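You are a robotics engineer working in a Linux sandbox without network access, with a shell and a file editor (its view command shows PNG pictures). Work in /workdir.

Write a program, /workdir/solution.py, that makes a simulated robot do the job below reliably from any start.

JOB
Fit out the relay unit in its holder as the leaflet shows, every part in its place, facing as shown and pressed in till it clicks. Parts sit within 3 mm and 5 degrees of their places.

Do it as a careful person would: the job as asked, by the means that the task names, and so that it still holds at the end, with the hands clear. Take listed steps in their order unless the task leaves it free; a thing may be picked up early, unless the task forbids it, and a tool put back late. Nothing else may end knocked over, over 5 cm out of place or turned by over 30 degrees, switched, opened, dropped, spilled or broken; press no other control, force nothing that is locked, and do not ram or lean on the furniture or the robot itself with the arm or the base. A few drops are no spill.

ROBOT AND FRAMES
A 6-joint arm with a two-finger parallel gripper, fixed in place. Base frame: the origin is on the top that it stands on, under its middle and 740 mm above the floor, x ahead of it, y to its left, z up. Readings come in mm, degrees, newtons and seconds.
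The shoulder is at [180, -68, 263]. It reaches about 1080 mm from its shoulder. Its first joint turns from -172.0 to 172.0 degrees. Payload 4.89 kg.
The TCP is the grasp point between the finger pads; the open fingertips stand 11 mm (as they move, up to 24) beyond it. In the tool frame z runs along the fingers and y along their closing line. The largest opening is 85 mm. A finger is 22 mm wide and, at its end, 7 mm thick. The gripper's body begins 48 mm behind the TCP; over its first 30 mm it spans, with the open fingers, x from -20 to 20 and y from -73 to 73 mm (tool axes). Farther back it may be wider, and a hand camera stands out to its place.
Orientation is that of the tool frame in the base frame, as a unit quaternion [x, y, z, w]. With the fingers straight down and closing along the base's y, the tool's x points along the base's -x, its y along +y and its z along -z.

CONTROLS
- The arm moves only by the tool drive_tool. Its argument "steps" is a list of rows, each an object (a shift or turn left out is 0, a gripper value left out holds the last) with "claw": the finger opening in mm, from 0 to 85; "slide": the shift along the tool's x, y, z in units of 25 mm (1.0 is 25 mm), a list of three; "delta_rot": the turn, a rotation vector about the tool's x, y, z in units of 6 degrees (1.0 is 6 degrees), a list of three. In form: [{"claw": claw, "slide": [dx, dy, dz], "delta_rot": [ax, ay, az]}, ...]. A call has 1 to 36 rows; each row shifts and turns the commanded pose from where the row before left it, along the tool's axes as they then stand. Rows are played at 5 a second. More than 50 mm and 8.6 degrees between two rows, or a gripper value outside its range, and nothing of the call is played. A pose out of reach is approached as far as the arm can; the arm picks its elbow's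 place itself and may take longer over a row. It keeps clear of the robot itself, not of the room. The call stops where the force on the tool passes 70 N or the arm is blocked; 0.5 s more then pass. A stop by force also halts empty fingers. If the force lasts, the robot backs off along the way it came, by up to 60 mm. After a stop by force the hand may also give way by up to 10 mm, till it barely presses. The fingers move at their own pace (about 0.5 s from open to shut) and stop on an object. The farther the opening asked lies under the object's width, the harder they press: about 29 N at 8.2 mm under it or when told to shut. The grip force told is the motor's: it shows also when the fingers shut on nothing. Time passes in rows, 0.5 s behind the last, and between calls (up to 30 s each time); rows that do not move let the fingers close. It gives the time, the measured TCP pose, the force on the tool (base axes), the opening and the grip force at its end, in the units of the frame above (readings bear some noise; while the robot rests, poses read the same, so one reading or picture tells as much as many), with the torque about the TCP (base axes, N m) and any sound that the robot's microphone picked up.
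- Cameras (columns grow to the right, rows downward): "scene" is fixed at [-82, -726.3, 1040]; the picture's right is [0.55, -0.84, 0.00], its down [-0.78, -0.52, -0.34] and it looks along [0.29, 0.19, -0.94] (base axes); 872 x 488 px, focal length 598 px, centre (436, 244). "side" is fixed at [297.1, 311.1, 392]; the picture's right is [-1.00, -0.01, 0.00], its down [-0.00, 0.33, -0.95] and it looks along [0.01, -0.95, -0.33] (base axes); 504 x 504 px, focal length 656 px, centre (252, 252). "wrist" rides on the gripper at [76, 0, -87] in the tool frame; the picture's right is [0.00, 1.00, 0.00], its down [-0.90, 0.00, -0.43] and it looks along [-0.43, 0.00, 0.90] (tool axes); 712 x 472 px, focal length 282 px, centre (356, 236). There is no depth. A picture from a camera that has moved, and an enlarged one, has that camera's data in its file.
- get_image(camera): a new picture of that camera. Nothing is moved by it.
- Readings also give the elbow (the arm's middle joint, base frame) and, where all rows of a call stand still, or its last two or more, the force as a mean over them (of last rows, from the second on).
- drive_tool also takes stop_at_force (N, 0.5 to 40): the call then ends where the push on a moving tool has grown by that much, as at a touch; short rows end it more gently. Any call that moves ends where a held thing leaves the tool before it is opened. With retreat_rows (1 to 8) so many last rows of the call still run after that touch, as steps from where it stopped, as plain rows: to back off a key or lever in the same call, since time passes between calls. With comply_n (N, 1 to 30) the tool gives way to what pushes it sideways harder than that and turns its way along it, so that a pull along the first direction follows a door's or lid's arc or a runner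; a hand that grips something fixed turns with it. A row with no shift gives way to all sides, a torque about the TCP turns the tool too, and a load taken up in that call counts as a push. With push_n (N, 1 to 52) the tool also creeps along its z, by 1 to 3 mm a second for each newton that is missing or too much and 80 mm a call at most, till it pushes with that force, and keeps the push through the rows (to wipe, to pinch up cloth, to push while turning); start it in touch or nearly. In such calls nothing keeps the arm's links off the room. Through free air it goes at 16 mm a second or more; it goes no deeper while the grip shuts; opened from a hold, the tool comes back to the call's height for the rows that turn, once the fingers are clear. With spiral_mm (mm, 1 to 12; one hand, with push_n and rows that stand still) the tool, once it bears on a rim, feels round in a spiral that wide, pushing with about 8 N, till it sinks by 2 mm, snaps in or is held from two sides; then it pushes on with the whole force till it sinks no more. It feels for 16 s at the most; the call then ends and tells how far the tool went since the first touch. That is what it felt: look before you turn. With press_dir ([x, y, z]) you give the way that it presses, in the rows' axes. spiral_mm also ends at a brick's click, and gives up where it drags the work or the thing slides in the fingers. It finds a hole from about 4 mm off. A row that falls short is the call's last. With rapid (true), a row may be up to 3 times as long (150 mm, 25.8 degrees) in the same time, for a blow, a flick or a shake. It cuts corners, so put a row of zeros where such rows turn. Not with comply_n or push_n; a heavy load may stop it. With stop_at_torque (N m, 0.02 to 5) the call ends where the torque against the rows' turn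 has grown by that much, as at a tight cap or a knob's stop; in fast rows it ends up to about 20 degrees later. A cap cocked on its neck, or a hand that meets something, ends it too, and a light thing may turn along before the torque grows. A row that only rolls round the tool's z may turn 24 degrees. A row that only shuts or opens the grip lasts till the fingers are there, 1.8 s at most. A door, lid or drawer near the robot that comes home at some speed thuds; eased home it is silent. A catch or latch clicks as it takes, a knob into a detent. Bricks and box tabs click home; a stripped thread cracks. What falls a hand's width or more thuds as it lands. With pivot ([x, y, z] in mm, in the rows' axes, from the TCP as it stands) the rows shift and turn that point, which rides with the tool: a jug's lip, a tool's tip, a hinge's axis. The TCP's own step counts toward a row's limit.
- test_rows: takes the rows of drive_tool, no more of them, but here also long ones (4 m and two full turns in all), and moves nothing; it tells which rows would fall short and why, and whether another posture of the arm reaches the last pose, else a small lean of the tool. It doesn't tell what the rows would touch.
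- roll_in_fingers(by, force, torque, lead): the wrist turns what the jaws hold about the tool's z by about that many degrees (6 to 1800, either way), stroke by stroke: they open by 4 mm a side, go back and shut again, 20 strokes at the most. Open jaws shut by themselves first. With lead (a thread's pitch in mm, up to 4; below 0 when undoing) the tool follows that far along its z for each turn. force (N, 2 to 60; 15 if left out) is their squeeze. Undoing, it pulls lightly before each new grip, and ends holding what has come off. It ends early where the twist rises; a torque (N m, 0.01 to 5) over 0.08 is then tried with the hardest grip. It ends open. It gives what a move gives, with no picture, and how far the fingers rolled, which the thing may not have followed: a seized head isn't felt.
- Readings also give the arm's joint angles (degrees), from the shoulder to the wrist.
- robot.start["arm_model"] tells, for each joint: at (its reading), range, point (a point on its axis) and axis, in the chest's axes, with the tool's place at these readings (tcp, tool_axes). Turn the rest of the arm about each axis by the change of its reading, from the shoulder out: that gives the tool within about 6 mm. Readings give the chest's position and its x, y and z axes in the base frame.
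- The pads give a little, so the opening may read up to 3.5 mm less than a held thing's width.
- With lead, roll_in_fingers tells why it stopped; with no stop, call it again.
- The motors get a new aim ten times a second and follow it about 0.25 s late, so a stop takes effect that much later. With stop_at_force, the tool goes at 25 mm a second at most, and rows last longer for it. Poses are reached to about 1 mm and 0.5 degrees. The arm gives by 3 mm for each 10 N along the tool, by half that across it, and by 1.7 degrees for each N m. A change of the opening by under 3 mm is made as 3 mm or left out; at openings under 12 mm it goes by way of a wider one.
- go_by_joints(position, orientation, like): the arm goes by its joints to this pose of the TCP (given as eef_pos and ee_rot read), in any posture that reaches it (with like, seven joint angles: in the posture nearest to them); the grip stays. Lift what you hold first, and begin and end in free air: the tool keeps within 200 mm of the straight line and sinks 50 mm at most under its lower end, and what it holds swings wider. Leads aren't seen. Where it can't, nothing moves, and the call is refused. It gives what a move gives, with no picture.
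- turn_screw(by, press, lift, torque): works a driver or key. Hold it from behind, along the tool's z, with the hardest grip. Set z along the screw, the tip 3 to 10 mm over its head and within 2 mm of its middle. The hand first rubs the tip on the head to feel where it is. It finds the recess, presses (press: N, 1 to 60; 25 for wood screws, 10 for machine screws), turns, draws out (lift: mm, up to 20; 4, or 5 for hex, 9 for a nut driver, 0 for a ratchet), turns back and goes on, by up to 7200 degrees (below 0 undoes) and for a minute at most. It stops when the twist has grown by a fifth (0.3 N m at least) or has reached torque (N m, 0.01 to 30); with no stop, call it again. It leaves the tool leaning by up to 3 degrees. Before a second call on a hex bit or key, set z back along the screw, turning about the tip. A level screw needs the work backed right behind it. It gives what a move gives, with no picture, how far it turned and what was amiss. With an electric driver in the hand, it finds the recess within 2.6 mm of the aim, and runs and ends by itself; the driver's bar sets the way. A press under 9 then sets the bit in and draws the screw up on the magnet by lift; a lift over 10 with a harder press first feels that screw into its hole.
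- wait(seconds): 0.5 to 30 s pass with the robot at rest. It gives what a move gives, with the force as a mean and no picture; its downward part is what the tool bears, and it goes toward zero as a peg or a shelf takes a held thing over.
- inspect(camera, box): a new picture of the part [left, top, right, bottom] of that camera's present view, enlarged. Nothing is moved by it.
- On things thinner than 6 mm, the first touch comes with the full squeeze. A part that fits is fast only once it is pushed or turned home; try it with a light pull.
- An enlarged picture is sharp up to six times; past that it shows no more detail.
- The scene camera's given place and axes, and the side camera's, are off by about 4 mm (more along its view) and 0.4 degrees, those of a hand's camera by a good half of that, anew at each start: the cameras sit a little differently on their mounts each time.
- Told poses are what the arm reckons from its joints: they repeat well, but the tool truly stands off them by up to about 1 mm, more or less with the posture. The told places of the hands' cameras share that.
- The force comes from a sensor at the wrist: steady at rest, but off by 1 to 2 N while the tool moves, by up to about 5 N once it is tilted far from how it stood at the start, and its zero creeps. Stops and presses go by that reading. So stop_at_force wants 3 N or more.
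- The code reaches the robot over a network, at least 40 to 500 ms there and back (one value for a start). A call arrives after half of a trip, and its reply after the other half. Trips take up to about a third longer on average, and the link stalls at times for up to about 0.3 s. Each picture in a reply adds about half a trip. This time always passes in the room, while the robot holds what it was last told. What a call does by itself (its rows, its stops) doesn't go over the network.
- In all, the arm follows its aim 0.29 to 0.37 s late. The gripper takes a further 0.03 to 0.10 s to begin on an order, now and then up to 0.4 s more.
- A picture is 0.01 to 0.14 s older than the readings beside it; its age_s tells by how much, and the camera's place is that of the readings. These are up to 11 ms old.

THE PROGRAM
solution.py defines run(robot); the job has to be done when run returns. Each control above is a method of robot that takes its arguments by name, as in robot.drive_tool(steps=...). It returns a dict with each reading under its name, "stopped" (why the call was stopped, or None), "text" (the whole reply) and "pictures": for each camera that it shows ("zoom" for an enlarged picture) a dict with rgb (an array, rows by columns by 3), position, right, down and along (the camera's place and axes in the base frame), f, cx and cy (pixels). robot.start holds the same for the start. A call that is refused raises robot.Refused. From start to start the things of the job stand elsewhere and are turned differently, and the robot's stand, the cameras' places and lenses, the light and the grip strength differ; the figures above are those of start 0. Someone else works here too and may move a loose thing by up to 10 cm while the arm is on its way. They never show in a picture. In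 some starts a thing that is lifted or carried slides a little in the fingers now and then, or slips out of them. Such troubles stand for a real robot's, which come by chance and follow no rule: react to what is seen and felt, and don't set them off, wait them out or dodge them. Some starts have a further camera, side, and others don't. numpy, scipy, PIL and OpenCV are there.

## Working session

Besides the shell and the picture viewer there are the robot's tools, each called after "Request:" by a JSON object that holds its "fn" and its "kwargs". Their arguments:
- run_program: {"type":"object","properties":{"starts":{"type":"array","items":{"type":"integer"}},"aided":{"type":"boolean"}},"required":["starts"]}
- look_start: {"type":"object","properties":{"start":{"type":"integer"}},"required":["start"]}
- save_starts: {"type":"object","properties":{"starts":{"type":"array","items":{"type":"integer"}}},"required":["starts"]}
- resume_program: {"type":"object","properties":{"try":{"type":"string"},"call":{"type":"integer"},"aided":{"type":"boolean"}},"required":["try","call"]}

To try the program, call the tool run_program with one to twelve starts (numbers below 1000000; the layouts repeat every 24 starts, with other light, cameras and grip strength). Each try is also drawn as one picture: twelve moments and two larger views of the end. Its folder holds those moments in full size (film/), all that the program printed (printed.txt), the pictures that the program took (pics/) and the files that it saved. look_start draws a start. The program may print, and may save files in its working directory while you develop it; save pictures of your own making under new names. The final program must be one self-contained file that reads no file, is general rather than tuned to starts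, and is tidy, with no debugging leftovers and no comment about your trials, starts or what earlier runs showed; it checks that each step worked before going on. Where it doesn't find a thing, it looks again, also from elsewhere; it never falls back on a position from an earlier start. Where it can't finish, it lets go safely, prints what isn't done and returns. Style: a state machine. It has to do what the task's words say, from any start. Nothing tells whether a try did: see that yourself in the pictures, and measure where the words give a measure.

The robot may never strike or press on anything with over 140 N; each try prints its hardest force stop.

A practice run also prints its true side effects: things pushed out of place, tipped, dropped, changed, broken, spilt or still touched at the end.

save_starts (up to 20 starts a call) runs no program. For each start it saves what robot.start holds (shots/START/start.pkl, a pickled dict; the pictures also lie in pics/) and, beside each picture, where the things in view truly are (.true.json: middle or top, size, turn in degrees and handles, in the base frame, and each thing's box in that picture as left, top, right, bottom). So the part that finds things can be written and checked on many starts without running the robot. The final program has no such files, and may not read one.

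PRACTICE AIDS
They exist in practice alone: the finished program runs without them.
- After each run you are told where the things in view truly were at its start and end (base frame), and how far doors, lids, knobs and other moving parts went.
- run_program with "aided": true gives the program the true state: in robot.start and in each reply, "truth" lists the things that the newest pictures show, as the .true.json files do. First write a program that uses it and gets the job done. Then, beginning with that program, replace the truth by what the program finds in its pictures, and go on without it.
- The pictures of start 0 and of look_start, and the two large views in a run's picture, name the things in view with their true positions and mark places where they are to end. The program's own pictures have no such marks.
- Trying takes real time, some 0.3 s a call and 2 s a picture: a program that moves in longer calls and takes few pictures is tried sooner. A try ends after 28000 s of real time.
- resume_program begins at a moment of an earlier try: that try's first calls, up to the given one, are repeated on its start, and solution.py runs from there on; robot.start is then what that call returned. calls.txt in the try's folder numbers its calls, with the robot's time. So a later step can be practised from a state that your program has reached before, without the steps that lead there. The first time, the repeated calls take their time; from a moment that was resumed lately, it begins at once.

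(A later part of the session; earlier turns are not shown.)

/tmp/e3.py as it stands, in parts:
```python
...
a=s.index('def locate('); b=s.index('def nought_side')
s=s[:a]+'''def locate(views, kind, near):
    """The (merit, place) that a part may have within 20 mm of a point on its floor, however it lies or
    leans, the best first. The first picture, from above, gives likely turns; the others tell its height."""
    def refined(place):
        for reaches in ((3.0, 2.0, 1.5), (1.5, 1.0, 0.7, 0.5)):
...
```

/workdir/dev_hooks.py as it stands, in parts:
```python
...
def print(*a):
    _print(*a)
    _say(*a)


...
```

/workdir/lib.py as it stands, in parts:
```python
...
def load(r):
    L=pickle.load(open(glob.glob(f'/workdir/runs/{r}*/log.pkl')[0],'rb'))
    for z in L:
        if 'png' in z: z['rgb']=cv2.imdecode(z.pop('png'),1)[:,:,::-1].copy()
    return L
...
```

Request:
{"fn": "run_program", "kwargs": {"starts": [212,213,214,215,216,217,218,219,220,221,222,223]}}

```text
start 212: the program ran to its end; ended at 469 s after 292 calls; force stops 0; side effects: none; picture: runs/042_start212/film.png
truly, at the start (base frame, mm): power relay middle [172.0, -321.0, 18.0], turned -77.0 degrees; power relay middle [161.0, -231.0, 18.0], turned -93.0 degrees; power relay middle [241.0, -312.0, 18.0], turned -69.0 degrees; power relay middle [231.0, -223.0, 18.0], turned -88.0 degrees; blade fuse middle [93.0, -832.0, 17.0], turned -92.0 degrees; blade fuse middle [92.0, -882.0, 17.0], turned -92.0 degrees; terminal block middle [152.0, -814.0, 16.0], turned -84.0 degrees; terminal block middle [149.0, -904.0, 16.0], turned -98.0 degrees; supply block middle [207.0, -815.0, 16.0], turned -100.0 degrees; processor module middle [205.0, -900.0,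 13.0], turned -87.0 degrees; heat sink middle [259.0, -817.0, 17.0], turned -80.0 degrees; buzzer middle [257.0, -902.0, 14.0], turned -92.0 degrees; relay guard middle [312.0, -258.0, 21.0], turned -81.0 degrees; leaflet middle [504.0, -572.0, 133.0], turned -89.0 degrees; relay unit middle [223.0, -550.0, 18.0], turned -90.0 degrees; relay kit tray middle [241.0, -267.0, 6.0], turned -83.0 degrees
truly, at the end (base frame, mm): power relay middle [259.0, -470.0, 34.0], turned -90.0 degrees; power relay middle [259.0, -534.0, 34.0], turned -90.0 degrees; power relay middle [259.0, -502.0, 34.0], turned -90.0 degrees; power relay middle [259.0, -567.0, 34.0], turned -90.0 degrees; blade fuse middle [213.0, -585.0, 30.0], turned -90.0 degrees; blade fuse middle [213.0, -549.0, 30.0], turned -90.0 degrees; terminal block middle [176.0, -476.0, 33.0], turned -90.0 degrees; terminal block middle [176.0, -531.0, 33.0], turned -90.0 degrees; supply block middle [176.0, -611.0, 33.0], turned -91.0 degrees; processor module middle [212.0, -487.0, 29.0], turned -90.0 degrees; heat sink middle [259.0, -626.0, 34.0], turned -90.0 degrees; buzzer middle [213.0, -633.0, 30.0], turned -93.0 degrees; relay guard middle [259.0, -518.0, 36.0], turned -90.0 degrees; relay unit middle [223.0, -551.0, 18.0], turned -90.0 degrees; leaflet middle [504.0, -572.0, 133.0], turned -89.0 degrees; relay kit tray middle [241.0, -267.0, 6.0], turned -83.0 degrees

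start 213: the program ran to its end; ended at 443 s after 296 calls; force stops 0; side effects: none; picture: runs/042_start213/film.png
truly, at the start (base frame, mm): power relay middle [167.0, -288.0, 18.0], turned -96.0 degrees; power relay middle [186.0, -200.0, 18.0], turned -112.0 degrees; power relay middle [236.0, -302.0, 18.0], turned -88.0 degrees; power relay middle [255.0, -214.0, 18.0], turned -107.0 degrees; blade fuse middle [208.0, -785.0, 17.0], turned -112.0 degrees; blade fuse middle [189.0, -831.0, 17.0], turned -112.0 degrees; terminal block middle [269.0, -789.0, 16.0], turned -104.0 degrees; terminal block middle [235.0, -872.0, 16.0], turned -118.0 degrees; supply block middle [320.0, -810.0, 16.0], turned -120.0 degrees; processor module middle [287.0, -888.0, 13.0], turned -107.0 degrees; heat sink middle [368.0, -829.0, 17.0], turned -100.0 degrees; buzzer middle [335.0, -908.0, 14.0], turned -112.0 degrees; relay guard middle [321.0, -275.0, 21.0], turned -100.0 degrees; relay unit middle [273.0, -550.0, 18.0], turned -90.0 degrees; fuse stand middle [198.0, -808.0, 9.0], turned -112.0 degrees
truly, at the end (base frame, mm): power relay middle [309.0, -470.0, 34.0], turned -90.0 degrees; power relay middle [309.0, -534.0, 34.0], turned -90.0 degrees; power relay middle [309.0, -502.0, 34.0], turned -90.0 degrees; power relay middle [309.0, -566.0, 34.0], turned -90.0 degrees; blade fuse middle [263.0, -585.0, 30.0], turned -90.0 degrees; blade fuse middle [263.0, -549.0, 30.0], turned -90.0 degrees; terminal block middle [226.0, -476.0, 33.0], turned -90.0 degrees; terminal block middle [226.0, -531.0, 33.0], turned -90.0 degrees; supply block middle [226.0, -611.0, 33.0], turned -90.0 degrees; processor module middle [262.0, -487.0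, 29.0], turned -90.0 degrees; heat sink middle [309.0, -626.0, 34.0], turned -90.0 degrees; buzzer middle [263.0, -632.0, 30.0], turned -112.0 degrees; relay guard middle [309.0, -518.0, 36.0], turned -90.0 degrees; relay unit middle [273.0, -550.0, 18.0], turned -90.0 degrees; leaflet middle [561.0, -496.0, 133.0], turned -83.0 degrees; relay kit tray middle [250.0, -259.0, 6.0], turned -102.0 degrees

start 214: the program ran to its end; ended at 559 s after 338 calls; force stops 0; side effects: none; picture: runs/042_start214/film.png
truly, at the start (base frame, mm): power relay middle [183.0, -338.0, 18.0], turned -81.0 degrees; power relay middle [179.0, -249.0, 18.0], turned -97.0 degrees; power relay middle [253.0, -335.0, 18.0], turned -73.0 degrees; power relay middle [249.0, -245.0, 18.0], turned -92.0 degrees; blade fuse middle [219.0, -814.0, 17.0], turned -95.0 degrees; blade fuse middle [215.0, -864.0, 17.0], turned -95.0 degrees; terminal block middle [279.0, -800.0, 16.0], turned -87.0 degrees; terminal block middle [271.0, -889.0, 16.0], turned -101.0 degrees; supply block middle [333.0, -804.0, 16.0], turned -103.0 degrees; processor module middle [326.0, -889.0, 13.0], turned -90.0 degrees; heat sink middle [385.0, -809.0, 17.0], turned -83.0 degrees; buzzer middle [378.0, -894.0, 14.0], turned -95.0 degrees; relay guard middle [328.0, -286.0, 21.0], turned -85.0 degrees; relay unit middle [273.0, -550.0, 18.0], turned -90.0 degrees; leaflet middle [575.0, -526.0, 133.0], turned -89.0 degrees; relay kit tray middle [256.0, -290.0, 6.0], turned -87.0 degrees
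truly, at the end (base frame, mm): power relay middle [309.0, -469.0, 34.0], turned -90.0 degrees; power relay middle [309.0, -533.0, 34.0], turned -90.0 degrees; power relay middle [309.0, -501.0, 34.0], turned -90.0 degrees; power relay middle [310.0, -565.0, 34.0], turned -90.0 degrees; blade fuse middle [263.0, -583.0, 30.0], turned -90.0 degrees; blade fuse middle [264.0, -548.0, 30.0], turned -90.0 degrees; terminal block middle [226.0, -474.0, 33.0], turned -90.0 degrees; terminal block middle [226.0, -529.0, 33.0], turned -90.0 degrees; supply block middle [227.0, -609.0, 33.0], turned -90.0 degrees; processor module middle [262.0, -485.0, 29.0], turned -89.0 degrees; heat sink middle [310.0, -625.0, 34.0], turned -90.0 degrees; buzzer middle [264.0, -631.0, 30.0], turned -95.0 degrees; relay guard middle [309.0, -517.0, 36.0], turned -90.0 degrees; relay unit middle [273.0, -549.0, 18.0], turned -90.0 degrees; leaflet middle [575.0, -526.0, 133.0], turned -89.0 degrees; relay kit tray middle [256.0, -290.0, 6.0], turned -87.0 degrees
Trouble in TAMP: the orange relay doesn't click in

start 215: the program ran to its end; ended at 445 s after 285 calls; force stops 0; side effects: none; picture: runs/042_start215/film.png
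truly, at the start (base frame, mm): power relay middle [199.0, -323.0, 18.0], turned -92.0 degrees; power relay middle [211.0, -234.0, 18.0], turned -108.0 degrees; power relay middle [268.0, -333.0, 18.0], turned -84.0 degrees; power relay middle [280.0, -243.0, 18.0], turned -103.0 degrees; blade fuse middle [114.0, -809.0, 17.0], turned -104.0 degrees; blade fuse middle [102.0, -858.0, 17.0], turned -104.0 degrees; terminal block middle [175.0, -804.0, 16.0], turned -96.0 degrees; terminal block middle [154.0, -891.0, 16.0], turned -110.0 degrees; supply block middle [229.0, -817.0, 16.0], turned -112.0 degrees; processor module middle [208.0, -899.0, 13.0], turned -99.0 degrees; heat sink middle [279.0, -829.0, 17.0], turned -92.0 degrees; buzzer middle [259.0, -912.0, 14.0], turned -104.0 degrees; relay guard middle [350.0, -298.0, 21.0], turned -96.0 degrees; relay unit middle [273.0, -600.0, 18.0], turned -90.0 degrees; relay kit tray middle [279.0, -289.0, 6.0], turned -98.0 degrees; leaflet middle [530.0, -695.0, 133.0], turned -79.0 degrees
truly, at the end (base frame, mm): power relay middle [310.0, -520.0, 34.0], turned -90.0 degrees; power relay middle [310.0, -584.0, 34.0], turned -90.0 degrees; power relay middle [310.0, -552.0, 34.0], turned -91.0 degrees; power relay middle [310.0, -616.0, 34.0], turned -91.0 degrees; blade fuse middle [264.0, -635.0, 30.0], turned -89.0 degrees; blade fuse middle [264.0, -599.0, 31.0], turned -90.0 degrees; terminal block middle [227.0, -526.0, 33.0], turned -90.0 degrees; terminal block middle [227.0, -581.0, 33.0], turned -90.0 degrees; supply block middle [227.0, -661.0, 33.0], turned -90.0 degrees; processor module middle [263.0, -537.0, 29.0], turned -90.0 degrees; heat sink middle [310.0, -676.0, 34.0], turned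 -90.0 degrees; buzzer middle [264.0, -682.0, 30.0], turned -101.0 degrees; relay guard middle [310.0, -568.0, 36.0], turned -90.0 degrees; relay unit middle [274.0, -600.0, 18.0], turned -90.0 degrees; leaflet middle [530.0, -695.0, 133.0], turned -79.0 degrees; relay kit tray middle [279.0, -289.0, 6.0], turned -98.0 degrees

start 216: the program ran to its end; ended at 485 s after 301 calls; force stops 0; side effects: none; picture: runs/042_start216/film.png
truly, at the start (base frame, mm): power relay middle [192.0, -288.0, 18.0], turned -104.0 degrees; power relay middle [222.0, -203.0, 18.0], turned -120.0 degrees; power relay middle [258.0, -311.0, 18.0], turned -96.0 degrees; power relay middle [288.0, -226.0, 18.0], turned -115.0 degrees; blade fuse middle [194.0, -823.0, 17.0], turned -78.0 degrees; blade fuse middle [204.0, -872.0, 17.0], turned -78.0 degrees; terminal block middle [247.0, -791.0, 16.0], turned -70.0 degrees; terminal block middle [265.0, -879.0, 16.0], turned -84.0 degrees; supply block middle [301.0, -780.0, 16.0], turned -86.0 degrees; processor module middle [318.0, -863.0, 13.0], turned -73.0 degrees; heat sink middle [351.0, -769.0, 17.0], turned -66.0 degrees; buzzer middle [369.0, -852.0, 14.0], turned -78.0 degrees; relay guard middle [346.0, -294.0, 21.0], turned -108.0 degrees; relay kit tray middle [278.0, -270.0, 6.0], turned -110.0 degrees; leaflet middle [551.0, -554.0, 133.0], turned -89.0 degrees
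truly, at the end (base frame, mm): power relay middle [309.0, -470.0, 34.0], turned -90.0 degrees; power relay middle [309.0, -534.0, 34.0], turned -90.0 degrees; power relay middle [309.0, -502.0, 34.0], turned -90.0 degrees; power relay middle [309.0, -566.0, 34.0], turned -90.0 degrees; blade fuse middle [263.0, -584.0, 30.0], turned -90.0 degrees; blade fuse middle [263.0, -548.0, 30.0], turned -90.0 degrees; terminal block middle [226.0, -475.0, 33.0], turned -91.0 degrees; terminal block middle [226.0, -530.0, 33.0], turned -90.0 degrees; supply block middle [226.0, -610.0, 33.0], turned -90.0 degrees; processor module middle [262.0, -486.0, 29.0], turned -90.0 degrees; heat sink middle [309.0, -626.0, 34.0], turned -90.0 degrees; buzzer middle [263.0, -632.0, 30.0], turned -80.0 degrees; relay guard middle [309.0, -518.0, 36.0], turned -90.0 degrees; relay unit middle [273.0, -550.0, 18.0], turned -90.0 degrees; leaflet middle [551.0, -554.0, 133.0], turned -89.0 degrees; relay kit tray middle [278.0, -270.0, 6.0], turned -110.0 degrees

start 217: the program ran to its end; ended at 569 s after 334 calls; force stops 0; side effects: none; picture: runs/042_start217/film.png
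truly, at the start (base frame, mm): power relay middle [177.0, -361.0, 18.0], turned -66.0 degrees; power relay middle [149.0, -276.0, 18.0], turned -82.0 degrees; power relay middle [243.0, -340.0, 18.0], turned -58.0 degrees; power relay middle [216.0, -254.0, 18.0], turned -77.0 degrees; blade fuse middle [218.0, -845.0, 17.0], turned -90.0 degrees; blade fuse middle [218.0, -895.0, 17.0], turned -90.0 degrees; terminal block middle [276.0, -825.0, 16.0], turned -82.0 degrees; terminal block middle [276.0, -915.0, 16.0], turned -96.0 degrees; supply block middle [331.0, -825.0, 16.0], turned -98.0 degrees; processor module middle [331.0, -910.0, 13.0], turned -85.0 degrees; heat sink middle [383.0, -825.0, 17.0], turned -78.0 degrees; buzzer middle [383.0, -910.0, 14.0], turned -90.0 degrees; relay guard middle [303.0, -274.0, 21.0], turned -70.0 degrees; leaflet middle [533.0, -491.0, 133.0], turned -100.0 degrees; relay unit middle [273.0, -600.0, 18.0], turned -90.0 degrees; relay kit tray middle [234.0, -296.0, 6.0], turned -72.0 degrees
truly, at the end (base frame, mm): power relay middle [309.0, -520.0, 34.0], turned -90.0 degrees; power relay middle [310.0, -584.0, 34.0], turned -90.0 degrees; power relay middle [309.0, -552.0, 34.0], turned -89.0 degrees; power relay middle [310.0, -616.0, 34.0], turned -90.0 degrees; blade fuse middle [264.0, -634.0, 30.0], turned -89.0 degrees; blade fuse middle [264.0, -598.0, 30.0], turned -90.0 degrees; terminal block middle [226.0, -525.0, 33.0], turned -90.0 degrees; terminal block middle [227.0, -580.0, 33.0], turned -90.0 degrees; supply block middle [227.0, -660.0, 33.0], turned -90.0 degrees; processor module middle [262.0, -536.0, 29.0], turned -90.0 degrees; heat sink middle [310.0, -676.0, 34.0], turned -90.0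 degrees; buzzer middle [264.0, -682.0, 30.0], turned -88.0 degrees; relay guard middle [310.0, -568.0, 36.0], turned -90.0 degrees; relay unit middle [274.0, -600.0, 18.0], turned -90.0 degrees; leaflet middle [533.0, -491.0, 133.0], turned -100.0 degrees; relay kit tray middle [235.0, -295.0, 6.0], turned -72.0 degrees
Trouble in CARRY: stopped in row 16: the held thing left the tool; the commanded pose is now the measured one

start 218: the program ran to its end; ended at 523 s after 284 calls; force stops 0; side effects: none; picture: runs/042_start218/film.png
truly, at the start (base frame, mm): power relay middle [188.0, -313.0, 18.0], turned -99.0 degrees; power relay middle [210.0, -226.0, 18.0], turned -115.0 degrees; power relay middle [255.0, -331.0, 18.0], turned -91.0 degrees; power relay middle [278.0, -244.0, 18.0], turned -110.0 degrees; blade fuse middle [216.0, -837.0, 17.0], turned -85.0 degrees; blade fuse middle [220.0, -887.0, 17.0], turned -85.0 degrees; terminal block middle [272.0, -812.0, 16.0], turned -77.0 degrees; terminal block middle [279.0, -902.0, 16.0], turned -91.0 degrees; supply block middle [327.0, -807.0, 16.0], turned -93.0 degrees; processor module middle [334.0, -892.0, 13.0], turned -80.0 degrees; heat sink middle [378.0, -803.0, 17.0], turned -73.0 degrees; buzzer middle [386.0, -888.0, 14.0], turned -85.0 degrees; relay guard middle [341.0, -307.0, 21.0], turned -103.0 degrees; relay kit tray middle [271.0, -288.0, 6.0], turned -105.0 degrees; leaflet middle [560.0, -600.0, 133.0], turned -87.0 degrees
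truly, at the end (base frame, mm): power relay middle [309.0, -471.0, 34.0], turned -90.0 degrees; power relay middle [309.0, -535.0, 34.0], turned -90.0 degrees; power relay middle [309.0, -503.0, 34.0], turned -90.0 degrees; power relay middle [309.0, -567.0, 34.0], turned -90.0 degrees; blade fuse middle [263.0, -585.0, 30.0], turned -90.0 degrees; blade fuse middle [263.0, -549.0, 30.0], turned -90.0 degrees; terminal block middle [226.0, -475.0, 33.0], turned -91.0 degrees; terminal block middle [226.0, -530.0, 33.0], turned -90.0 degrees; supply block middle [226.0, -610.0, 33.0], turned -90.0 degrees; processor module middle [262.0, -487.0, 29.0], turned -90.0 degrees; heat sink middle [309.0, -627.0, 34.0], turned -90.0 degrees; buzzer middle [263.0, -633.0, 30.0], turned -83.0 degrees; relay guard middle [309.0, -519.0, 36.0], turned -90.0 degrees; relay unit middle [273.0, -551.0, 18.0], turned -90.0 degrees; leaflet middle [560.0, -600.0, 133.0], turned -87.0 degrees; relay kit tray middle [271.0, -288.0, 6.0], turned -105.0 degrees

start 219: the program ran to its end; ended at 477 s after 289 calls; force stops 0; side effects: none; picture: runs/042_start219/film.png
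truly, at the start (base frame, mm): power relay middle [230.0, -321.0, 18.0], turned -62.0 degrees; power relay middle [196.0, -238.0, 18.0], turned -78.0 degrees; power relay middle [295.0, -295.0, 18.0], turned -54.0 degrees; power relay middle [261.0, -212.0, 18.0], turned -73.0 degrees; blade fuse middle [153.0, -854.0, 17.0], turned -77.0 degrees; blade fuse middle [164.0, -903.0, 17.0], turned -77.0 degrees; terminal block middle [205.0, -822.0, 16.0], turned -69.0 degrees; terminal block middle [225.0, -909.0, 16.0], turned -83.0 degrees; supply block middle [258.0, -809.0, 16.0], turned -85.0 degrees; processor module middle [278.0, -892.0, 13.0], turned -72.0 degrees; heat sink middle [309.0, -797.0, 17.0], turned -65.0 degrees; buzzer middle [328.0, -880.0, 14.0], turned -77.0 degrees; relay guard middle [349.0, -224.0, 21.0], turned -66.0 degrees; leaflet middle [555.0, -622.0, 133.0], turned -94.0 degrees; relay unit middle [273.0, -550.0, 18.0], turned -90.0 degrees; relay kit tray middle [283.0, -251.0, 6.0], turned -68.0 degrees
truly, at the end (base frame, mm): power relay middle [310.0, -470.0, 34.0], turned -90.0 degrees; power relay middle [310.0, -534.0, 34.0], turned -90.0 degrees; power relay middle [310.0, -502.0, 34.0], turned -89.0 degrees; power relay middle [310.0, -566.0, 34.0], turned -90.0 degrees; blade fuse middle [264.0, -584.0, 30.0], turned -90.0 degrees; blade fuse middle [264.0, -548.0, 30.0], turned -90.0 degrees; terminal block middle [227.0, -475.0, 33.0], turned -90.0 degrees; terminal block middle [227.0, -530.0, 33.0], turned -89.0 degrees; supply block middle [227.0, -610.0, 33.0], turned -90.0 degrees; processor module middle [263.0, -486.0, 30.0], turned -90.0 degrees; heat sink middle [310.0, -626.0, 34.0], turned -90.0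 degrees; buzzer middle [264.0, -632.0, 30.0], turned -77.0 degrees; relay guard middle [310.0, -518.0, 36.0], turned -90.0 degrees; relay unit middle [274.0, -550.0, 18.0], turned -90.0 degrees; leaflet middle [555.0, -622.0, 133.0], turned -94.0 degrees; relay kit tray middle [283.0, -251.0, 6.0], turned -68.0 degrees

start 220: the program ran to its end; ended at 579 s after 312 calls; force stops 0; side effects: none; picture: runs/042_start220/film.png
truly, at the start (base frame, mm): power relay middle [169.0, -339.0, 18.0], turned -70.0 degrees; power relay middle [147.0, -252.0, 18.0], turned -86.0 degrees; power relay middle [237.0, -322.0, 18.0], turned -62.0 degrees; power relay middle [215.0, -235.0, 18.0], turned -81.0 degrees; blade fuse middle [116.0, -836.0, 17.0], turned -74.0 degrees; blade fuse middle [129.0, -885.0, 17.0], turned -74.0 degrees; terminal block middle [167.0, -802.0, 16.0], turned -66.0 degrees; terminal block middle [191.0, -888.0, 16.0], turned -80.0 degrees; supply block middle [220.0, -787.0, 16.0], turned -82.0 degrees; processor module middle [242.0, -869.0, 13.0], turned -69.0 degrees; heat sink middle [270.0, -773.0, 17.0], turned -62.0 degrees; buzzer middle [292.0, -855.0, 14.0], turned -74.0 degrees; relay guard middle [301.0, -260.0, 21.0], turned -74.0 degrees; leaflet middle [579.0, -605.0, 133.0], turned -89.0 degrees; relay kit tray middle [231.0, -277.0, 6.0], turned -76.0 degrees; relay unit middle [273.0, -550.0, 18.0], turned -90.0 degrees
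truly, at the end (base frame, mm): power relay middle [308.0, -469.0, 34.0], turned -91.0 degrees; power relay middle [308.0, -533.0, 34.0], turned -90.0 degrees; power relay middle [308.0, -501.0, 34.0], turned -90.0 degrees; power relay middle [308.0, -565.0, 34.0], turned -89.0 degrees; blade fuse middle [262.0, -583.0, 30.0], turned -90.0 degrees; blade fuse middle [262.0, -547.0, 30.0], turned -90.0 degrees; terminal block middle [225.0, -474.0, 33.0], turned -91.0 degrees; terminal block middle [225.0, -529.0, 33.0], turned -90.0 degrees; supply block middle [225.0, -609.0, 33.0], turned -90.0 degrees; processor module middle [261.0, -485.0, 29.0], turned -90.0 degrees; heat sink middle [308.0, -625.0, 34.0], turned -90.0 degrees; buzzer middle [262.0, -631.0, 30.0], turned -80.0 degrees; relay guard middle [308.0, -517.0, 36.0], turned -90.0 degrees; relay unit middle [272.0, -549.0, 18.0], turned -90.0 degrees; leaflet middle [579.0, -605.0, 133.0], turned -89.0 degrees; relay kit tray middle [231.0, -277.0, 6.0], turned -76.0 degrees
Trouble in GRASP: the buzzer isn't between the fingers

start 221: the program ran to its end; ended at 445 s after 295 calls; force stops 0; side effects: none; picture: runs/042_start221/film.png
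truly, at the start (base frame, mm): power relay middle [206.0, -339.0, 18.0], turned -66.0 degrees; power relay middle [178.0, -254.0, 18.0], turned -82.0 degrees; power relay middle [273.0, -317.0, 18.0], turned -58.0 degrees; power relay middle [244.0, -232.0, 18.0], turned -77.0 degrees; blade fuse middle [204.0, -806.0, 17.0], turned -113.0 degrees; blade fuse middle [185.0, -852.0, 17.0], turned -113.0 degrees; terminal block middle [266.0, -811.0, 16.0], turned -105.0 degrees; terminal block middle [230.0, -893.0, 16.0], turned -119.0 degrees; supply block middle [316.0, -833.0, 16.0], turned -121.0 degrees; processor module middle [282.0, -911.0, 13.0], turned -108.0 degrees; heat sink middle [364.0, -853.0, 17.0], turned -101.0 degrees; buzzer middle [330.0, -931.0, 14.0], turned -113.0 degrees; relay guard middle [332.0, -250.0, 21.0], turned -70.0 degrees
truly, at the end (base frame, mm): power relay middle [310.0, -470.0, 34.0], turned -90.0 degrees; power relay middle [310.0, -534.0, 34.0], turned -90.0 degrees; power relay middle [310.0, -502.0, 34.0], turned -91.0 degrees; power relay middle [310.0, -566.0, 34.0], turned -90.0 degrees; blade fuse middle [264.0, -584.0, 30.0], turned -90.0 degrees; blade fuse middle [264.0, -548.0, 30.0], turned -90.0 degrees; terminal block middle [227.0, -475.0, 33.0], turned -90.0 degrees; terminal block middle [227.0, -530.0, 33.0], turned -90.0 degrees; supply block middle [227.0, -610.0, 33.0], turned -90.0 degrees; processor module middle [263.0, -486.0, 29.0], turned -90.0 degrees; heat sink middle [310.0, -626.0, 34.0], turned -90.0 degrees; buzzer middle [264.0, -632.0, 30.0], turned -112.0 degrees; relay guard middle [310.0, -518.0, 36.0], turned -90.0 degrees; relay unit middle [274.0, -550.0, 18.0], turned -90.0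 degrees; leaflet middle [543.0, -494.0, 133.0], turned -91.0 degrees; relay kit tray middle [263.0, -273.0, 6.0], turned -72.0 degrees

start 222: the program ran to its end; ended at 445 s after 288 calls; force stops 0; side effects: none; picture: runs/042_start222/film.png
truly, at the start (base frame, mm): power relay middle [159.0, -309.0, 18.0], turned -91.0 degrees; power relay middle [169.0, -220.0, 18.0], turned -107.0 degrees; power relay middle [228.0, -317.0, 18.0], turned -83.0 degrees; power relay middle [239.0, -228.0, 18.0], turned -102.0 degrees; blade fuse middle [215.0, -813.0, 17.0], turned -97.0 degrees; blade fuse middle [209.0, -862.0, 17.0], turned -97.0 degrees; terminal block middle [275.0, -799.0, 16.0], turned -89.0 degrees; terminal block middle [265.0, -889.0, 16.0], turned -103.0 degrees; supply block middle [330.0, -806.0, 16.0], turned -105.0 degrees; processor module middle [320.0, -890.0, 13.0], turned -92.0 degrees; heat sink middle [381.0, -812.0, 17.0], turned -85.0 degrees; buzzer middle [372.0, -896.0, 14.0], turned -97.0 degrees; relay guard middle [310.0, -281.0, 21.0], turned -95.0 degrees
truly, at the end (base frame, mm): power relay middle [310.0, -470.0, 34.0], turned -90.0 degrees; power relay middle [310.0, -534.0, 34.0], turned -90.0 degrees; power relay middle [310.0, -502.0, 34.0], turned -90.0 degrees; power relay middle [310.0, -566.0, 34.0], turned -90.0 degrees; blade fuse middle [264.0, -584.0, 30.0], turned -90.0 degrees; blade fuse middle [264.0, -549.0, 30.0], turned -90.0 degrees; terminal block middle [227.0, -475.0, 33.0], turned -90.0 degrees; terminal block middle [227.0, -530.0, 33.0], turned -90.0 degrees; supply block middle [227.0, -610.0, 33.0], turned -90.0 degrees; processor module middle [263.0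, -486.0, 29.0], turned -90.0 degrees; heat sink middle [310.0, -626.0, 34.0], turned -90.0 degrees; buzzer middle [264.0, -632.0, 30.0], turned -97.0 degrees; relay guard middle [310.0, -518.0, 36.0], turned -90.0 degrees; relay unit middle [274.0, -550.0, 18.0], turned -90.0 degrees; relay kit tray middle [239.0, -273.0, 6.0], turned -97.0 degrees; leaflet middle [577.0, -670.0, 133.0], turned -92.0 degrees

start 223: the program ran to its end; ended at 674 s after 380 calls; force stops 0; side effects: none; picture: runs/042_start223/film.png
truly, at the start (base frame, mm): power relay middle [185.0, -303.0, 18.0], turned -93.0 degrees; power relay middle [199.0, -214.0, 18.0], turned -109.0 degrees; power relay middle [254.0, -314.0, 18.0], turned -85.0 degrees; power relay middle [268.0, -225.0, 18.0], turned -104.0 degrees; blade fuse middle [224.0, -794.0, 17.0], turned -102.0 degrees; blade fuse middle [214.0, -843.0, 17.0], turned -102.0 degrees; terminal block middle [285.0, -787.0, 16.0], turned -94.0 degrees; terminal block middle [266.0, -875.0, 16.0], turned -108.0 degrees; supply block middle [339.0, -799.0, 16.0], turned -110.0 degrees; processor module middle [321.0, -882.0, 13.0], turned -97.0 degrees; heat sink middle [390.0, -810.0, 17.0], turned -90.0 degrees; buzzer middle [372.0, -893.0, 14.0], turned -102.0 degrees; relay guard middle [337.0, -281.0, 21.0], turned -97.0 degrees; leaflet middle [536.0, -448.0, 133.0], turned -94.0 degrees; relay kit tray middle [266.0, -270.0, 6.0], turned -99.0 degrees
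truly, at the end (base frame, mm): power relay middle [309.0, -470.0, 34.0], turned -90.0 degrees; power relay middle [309.0, -534.0, 34.0], turned -90.0 degrees; power relay middle [309.0, -502.0, 34.0], turned -90.0 degrees; power relay middle [309.0, -566.0, 34.0], turned -90.0 degrees; blade fuse middle [263.0, -584.0, 30.0], turned -90.0 degrees; blade fuse middle [263.0, -548.0, 30.0], turned -90.0 degrees; terminal block middle [226.0, -475.0, 33.0], turned -90.0 degrees; terminal block middle [226.0, -530.0, 33.0], turned -90.0 degrees; supply block middle [226.0, -610.0, 33.0], turned -89.0 degrees; processor module middle [262.0, -486.0, 29.0], turned -90.0 degrees; heat sink middle [309.0, -626.0, 34.0], turned -90.0 degrees; buzzer middle [263.0, -632.0, 30.0], turned -101.0 degrees; relay guard middle [309.0, -518.0, 36.0], turned -90.0 degrees; relay unit middle [273.0, -550.0, 18.0], turned -90.0 degrees; leaflet middle [536.0, -448.0, 133.0], turned -94.0 degrees; relay kit tray middle [266.0, -270.0, 6.0], turned -99.0 degrees
Trouble in CARRY: stopped in row 5: the held thing left the tool; the commanded pose is now the measured one
Trouble in CARRY: stopped in row 13: the held thing left the tool; the commanded pose is now the measured one
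```

```bash
cd /workdir && ls runs/042_start214 runs/042_start214/film; ls runs/042_start214/pics | head -80 | tr '\n' ' '; sed -n 20,110p runs/042_start214/calls.txt | tr '\n' ';' | cut -c1-2500
```

```text
runs/042_start214:
calls.txt
film
film.png
pics
printed.txt
solution.py

runs/042_start214/film:
00_0s.png
01_17s.png
02_55s.png
03_78s.png
04_101s.png
05_157s.png
06_186s.png
07_236s.png
08_294s.png
09_365s.png
10_456s.png
11_559s.png
000_scene.json 000_scene.png 000_side.json 000_side.png 000_wrist.json 000_wrist.png 001_scene.json 001_scene.png 002_wrist.json 002_wrist.png 006_wrist.json 006_wrist.png 009_zoom.json 009_zoom.png 013_zoom.json 013_zoom.png 016_zoom.json 016_zoom.png 020_zoom.json 020_zoom.png 023_zoom.json 023_zoom.png 028_zoom.json 028_zoom.png 031_zoom.json 031_zoom.png 035_zoom.json 035_zoom.png 039_zoom.json 039_zoom.png 043_zoom.json 043_zoom.png 045_zoom.json 045_zoom.png 058_zoom.json 058_zoom.png 072_zoom.json 072_zoom.png 076_zoom.json 076_zoom.png 079_zoom.json 079_zoom.png 083_zoom.json 083_zoom.png 087_zoom.json 087_zoom.png 090_zoom.json 090_zoom.png 094_zoom.json 094_zoom.png 096_zoom.json 096_zoom.png 105_zoom.json 105_zoom.png 109_zoom.json 109_zoom.png 112_zoom.json 112_zoom.png 116_zoom.json 116_zoom.png 118_zoom.json 118_zoom.png 128_zoom.json 128_zoom.png 132_zoom.json 132_zoom.png 135_zoom.json 135_zoom.png 138_zoom.json 138_zoom.png 141_zoom.json 141_zoom.png 151_zoom.json 151_zoom.png 160_zoom.json 160_zoom.png 163_zoom.json 163_zoom.png 166_zoom.json 166_zoom.png 20 20.4 s inspect;21 28.8 s test_rows;22 34.1 s drive_tool;23 34.3 s inspect;24 34.6 s test_rows;25 38.0 s drive_tool;26 38.2 s inspect;27 50.0 s test_rows;28 52.6 s drive_tool;29 52.9 s inspect;30 55.1 s drive_tool;31 57.0 s drive_tool;32 57.2 s inspect;33 58.9 s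 drive_tool;34 61.8 s drive_tool;35 62.0 s inspect;36 65.0 s drive_tool;37 65.2 s inspect;38 66.9 s drive_tool;39 68.0 s drive_tool;40 70.8 s drive_tool;41 72.5 s drive_tool;42 74.3 s drive_tool;43 76.1 s drive_tool;44 77.8 s drive_tool;45 79.5 s drive_tool;46 80.7 s drive_tool;47 80.8 s inspect;48 82.1 s drive_tool;49 84.2 s drive_tool;50 86.0 s drive_tool;51 87.7 s drive_tool;52 89.5 s drive_tool;53 91.3 s drive_tool;54 92.5 s drive_tool;55 93.7 s drive_tool;56 93.9 s test_rows;57 95.9 s drive_tool;58 96.0 s inspect;59 101.3 s test_rows;60 103.1 s drive_tool;61 103.2 s inspect;62 103.5 s test_rows;63 106.3 s drive_tool;64 106.5 s inspect;65 106.8 s test_rows;66 110.8 s drive_tool;67 110.9 s inspect;68 139.0 s test_rows;69 141.6 s drive_tool;70 141.8 s inspect;71 144.0 s drive_tool;72 146.0 s drive_tool;73 146.2 s inspect;74 147.9 s drive_tool;75 149.8 s drive_tool;76 150.0 s inspect;77 152.8 s drive_tool;78 152.9 s inspect;79 154.6 s drive_tool;80 156.7 s drive_tool;81 158.4 s drive_tool;82 160.2 s drive_tool;83 162.0 s drive_tool;84 163.6 s drive_tool;85 164.8 s drive_tool;86 164.9 s inspect;87 167.3 s test_rows;88 169.0 s drive_tool;89 169.2 s inspect;90 171.3 s drive_tool;91 173.3 s drive_tool;92 173.5 s inspect;93 175.2 s drive_tool;94 177.9 s drive_tool;95 178.1 s inspect;96 181.1 s drive_tool;97 181.2 s inspect;98 182.9 s drive_tool;99 184.1 s drive_tool;100 186.0 s drive_tool;101 187.7 s drive_tool;102 189.5 s drive_tool;103 191.3 s drive_tool;104 192.9 s drive_tool;105 194.0 s drive_tool;106 194.2 s inspect;107 195.5 s test_rows;108 197.9 s drive_tool;109 198.1 s inspect;110 200.2 s drive_tool;
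```

View /workdir/runs/042_start214/film.png

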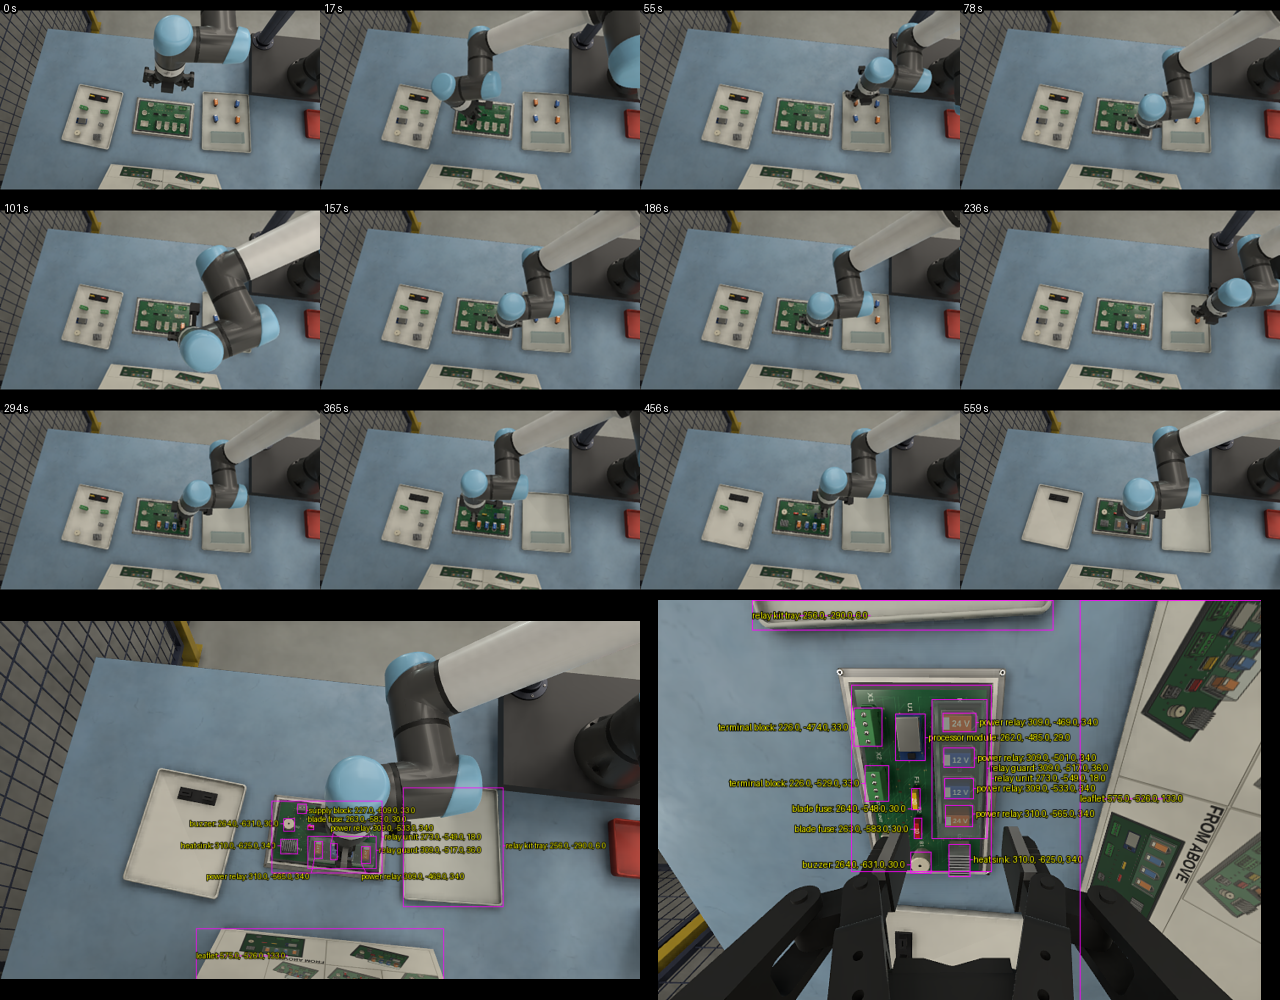

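```bash
cd /workdir && python3 - <<'EOF'
import cv2,numpy as np,glob
fs=['035','039','043','045','058','072','076','079','083','087','090','094']
import os
print(sorted(os.listdir('runs/042_start214/pics'))[6:60:2])
ims=[]
for f in fs:
    im=cv2.resize(cv2.imread(f'runs/042_start214/pics/{f}_zoom.png'),(474,314)); cv2.putText(im,f,(5,20),0,0.7,(0,0,255),2); ims.append(im)
cv2.imwrite('v/a.png',np.vstack([np.hstack(ims[i:i+3]) for i in range(0,12,3)]))
EOF
```

```text
['001_scene.json', '002_wrist.json', '006_wrist.json', '009_zoom.json', '013_zoom.json', '016_zoom.json', '020_zoom.json', '023_zoom.json', '028_zoom.json', '031_zoom.json', '035_zoom.json', '039_zoom.json', '043_zoom.json', '045_zoom.json', '058_zoom.json', '072_zoom.json', '076_zoom.json', '079_zoom.json', '083_zoom.json', '087_zoom.json', '090_zoom.json', '094_zoom.json', '096_zoom.json', '105_zoom.json', '109_zoom.json', '112_zoom.json', '116_zoom.json']
```

View /workdir/v/a.png

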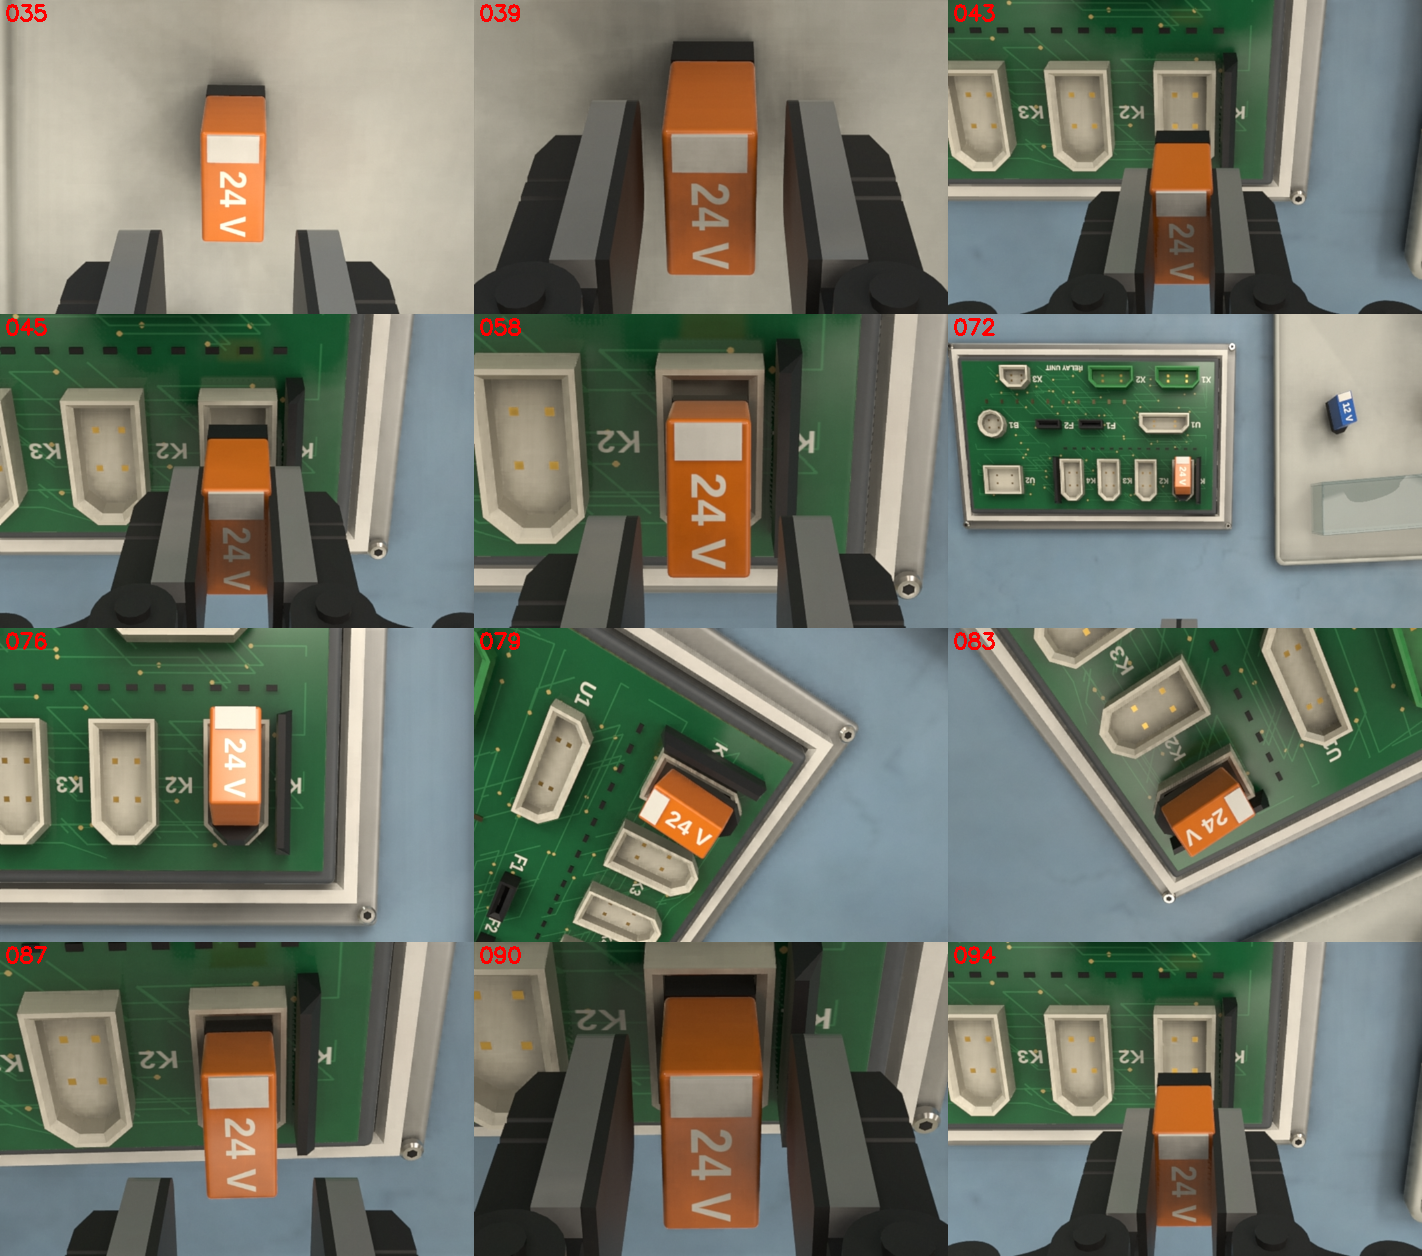

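```bash
cd /workdir && python3 - <<'EOF'
import cv2,numpy as np,json
ims=[]
for f in ['045','096','058','105']:
    im=cv2.resize(cv2.imread(f'runs/042_start214/pics/{f}_zoom.png'),(712,472)); cv2.putText(im,f,(5,20),0,0.7,(0,0,255),2); ims.append(im)
    print(f,json.load(open(f'runs/042_start214/pics/{f}_zoom.json')))
cv2.imwrite('v/a.png',np.vstack([np.hstack(ims[i:i+2]) for i in range(0,4,2)]))
EOF
```

```text
045 {'position': [231.0, -471.4, 160.7], 'right': [-0.0033, 1.0, 0.0052], 'down': [0.908, 0.0009, 0.4189], 'along': [0.4189, 0.0061, -0.908], 'f': 961.4, 'cx': 371.3, 'cy': 137.2, 'age_s': 0.037}
096 {'position': [231.3, -471.0, 159.7], 'right': [0.0024, 1.0, 0.0034], 'down': [0.905, -0.0036, 0.4254], 'along': [0.4254, 0.0021, -0.905], 'f': 951.4, 'cx': 367.8, 'cy': 138.2, 'age_s': 0.026}
058 {'position': [231.3, -470.4, 176.2], 'right': [-0.0032, 1.0, 0.0002], 'down': [0.9038, 0.0029, 0.428], 'along': [0.428, 0.0016, -0.9038], 'f': 1447.8, 'cx': 376.5, 'cy': 164.2, 'age_s': 0.034}
105 {'position': [230.9, -471.7, 177.1], 'right': [0.0019, 0.9999, 0.0124], 'down': [0.9051, -0.0069, 0.4253], 'along': [0.4253, 0.0104, -0.905], 'f': 1456.0, 'cx': 387.0, 'cy': 156.0, 'age_s': 0.017}
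```

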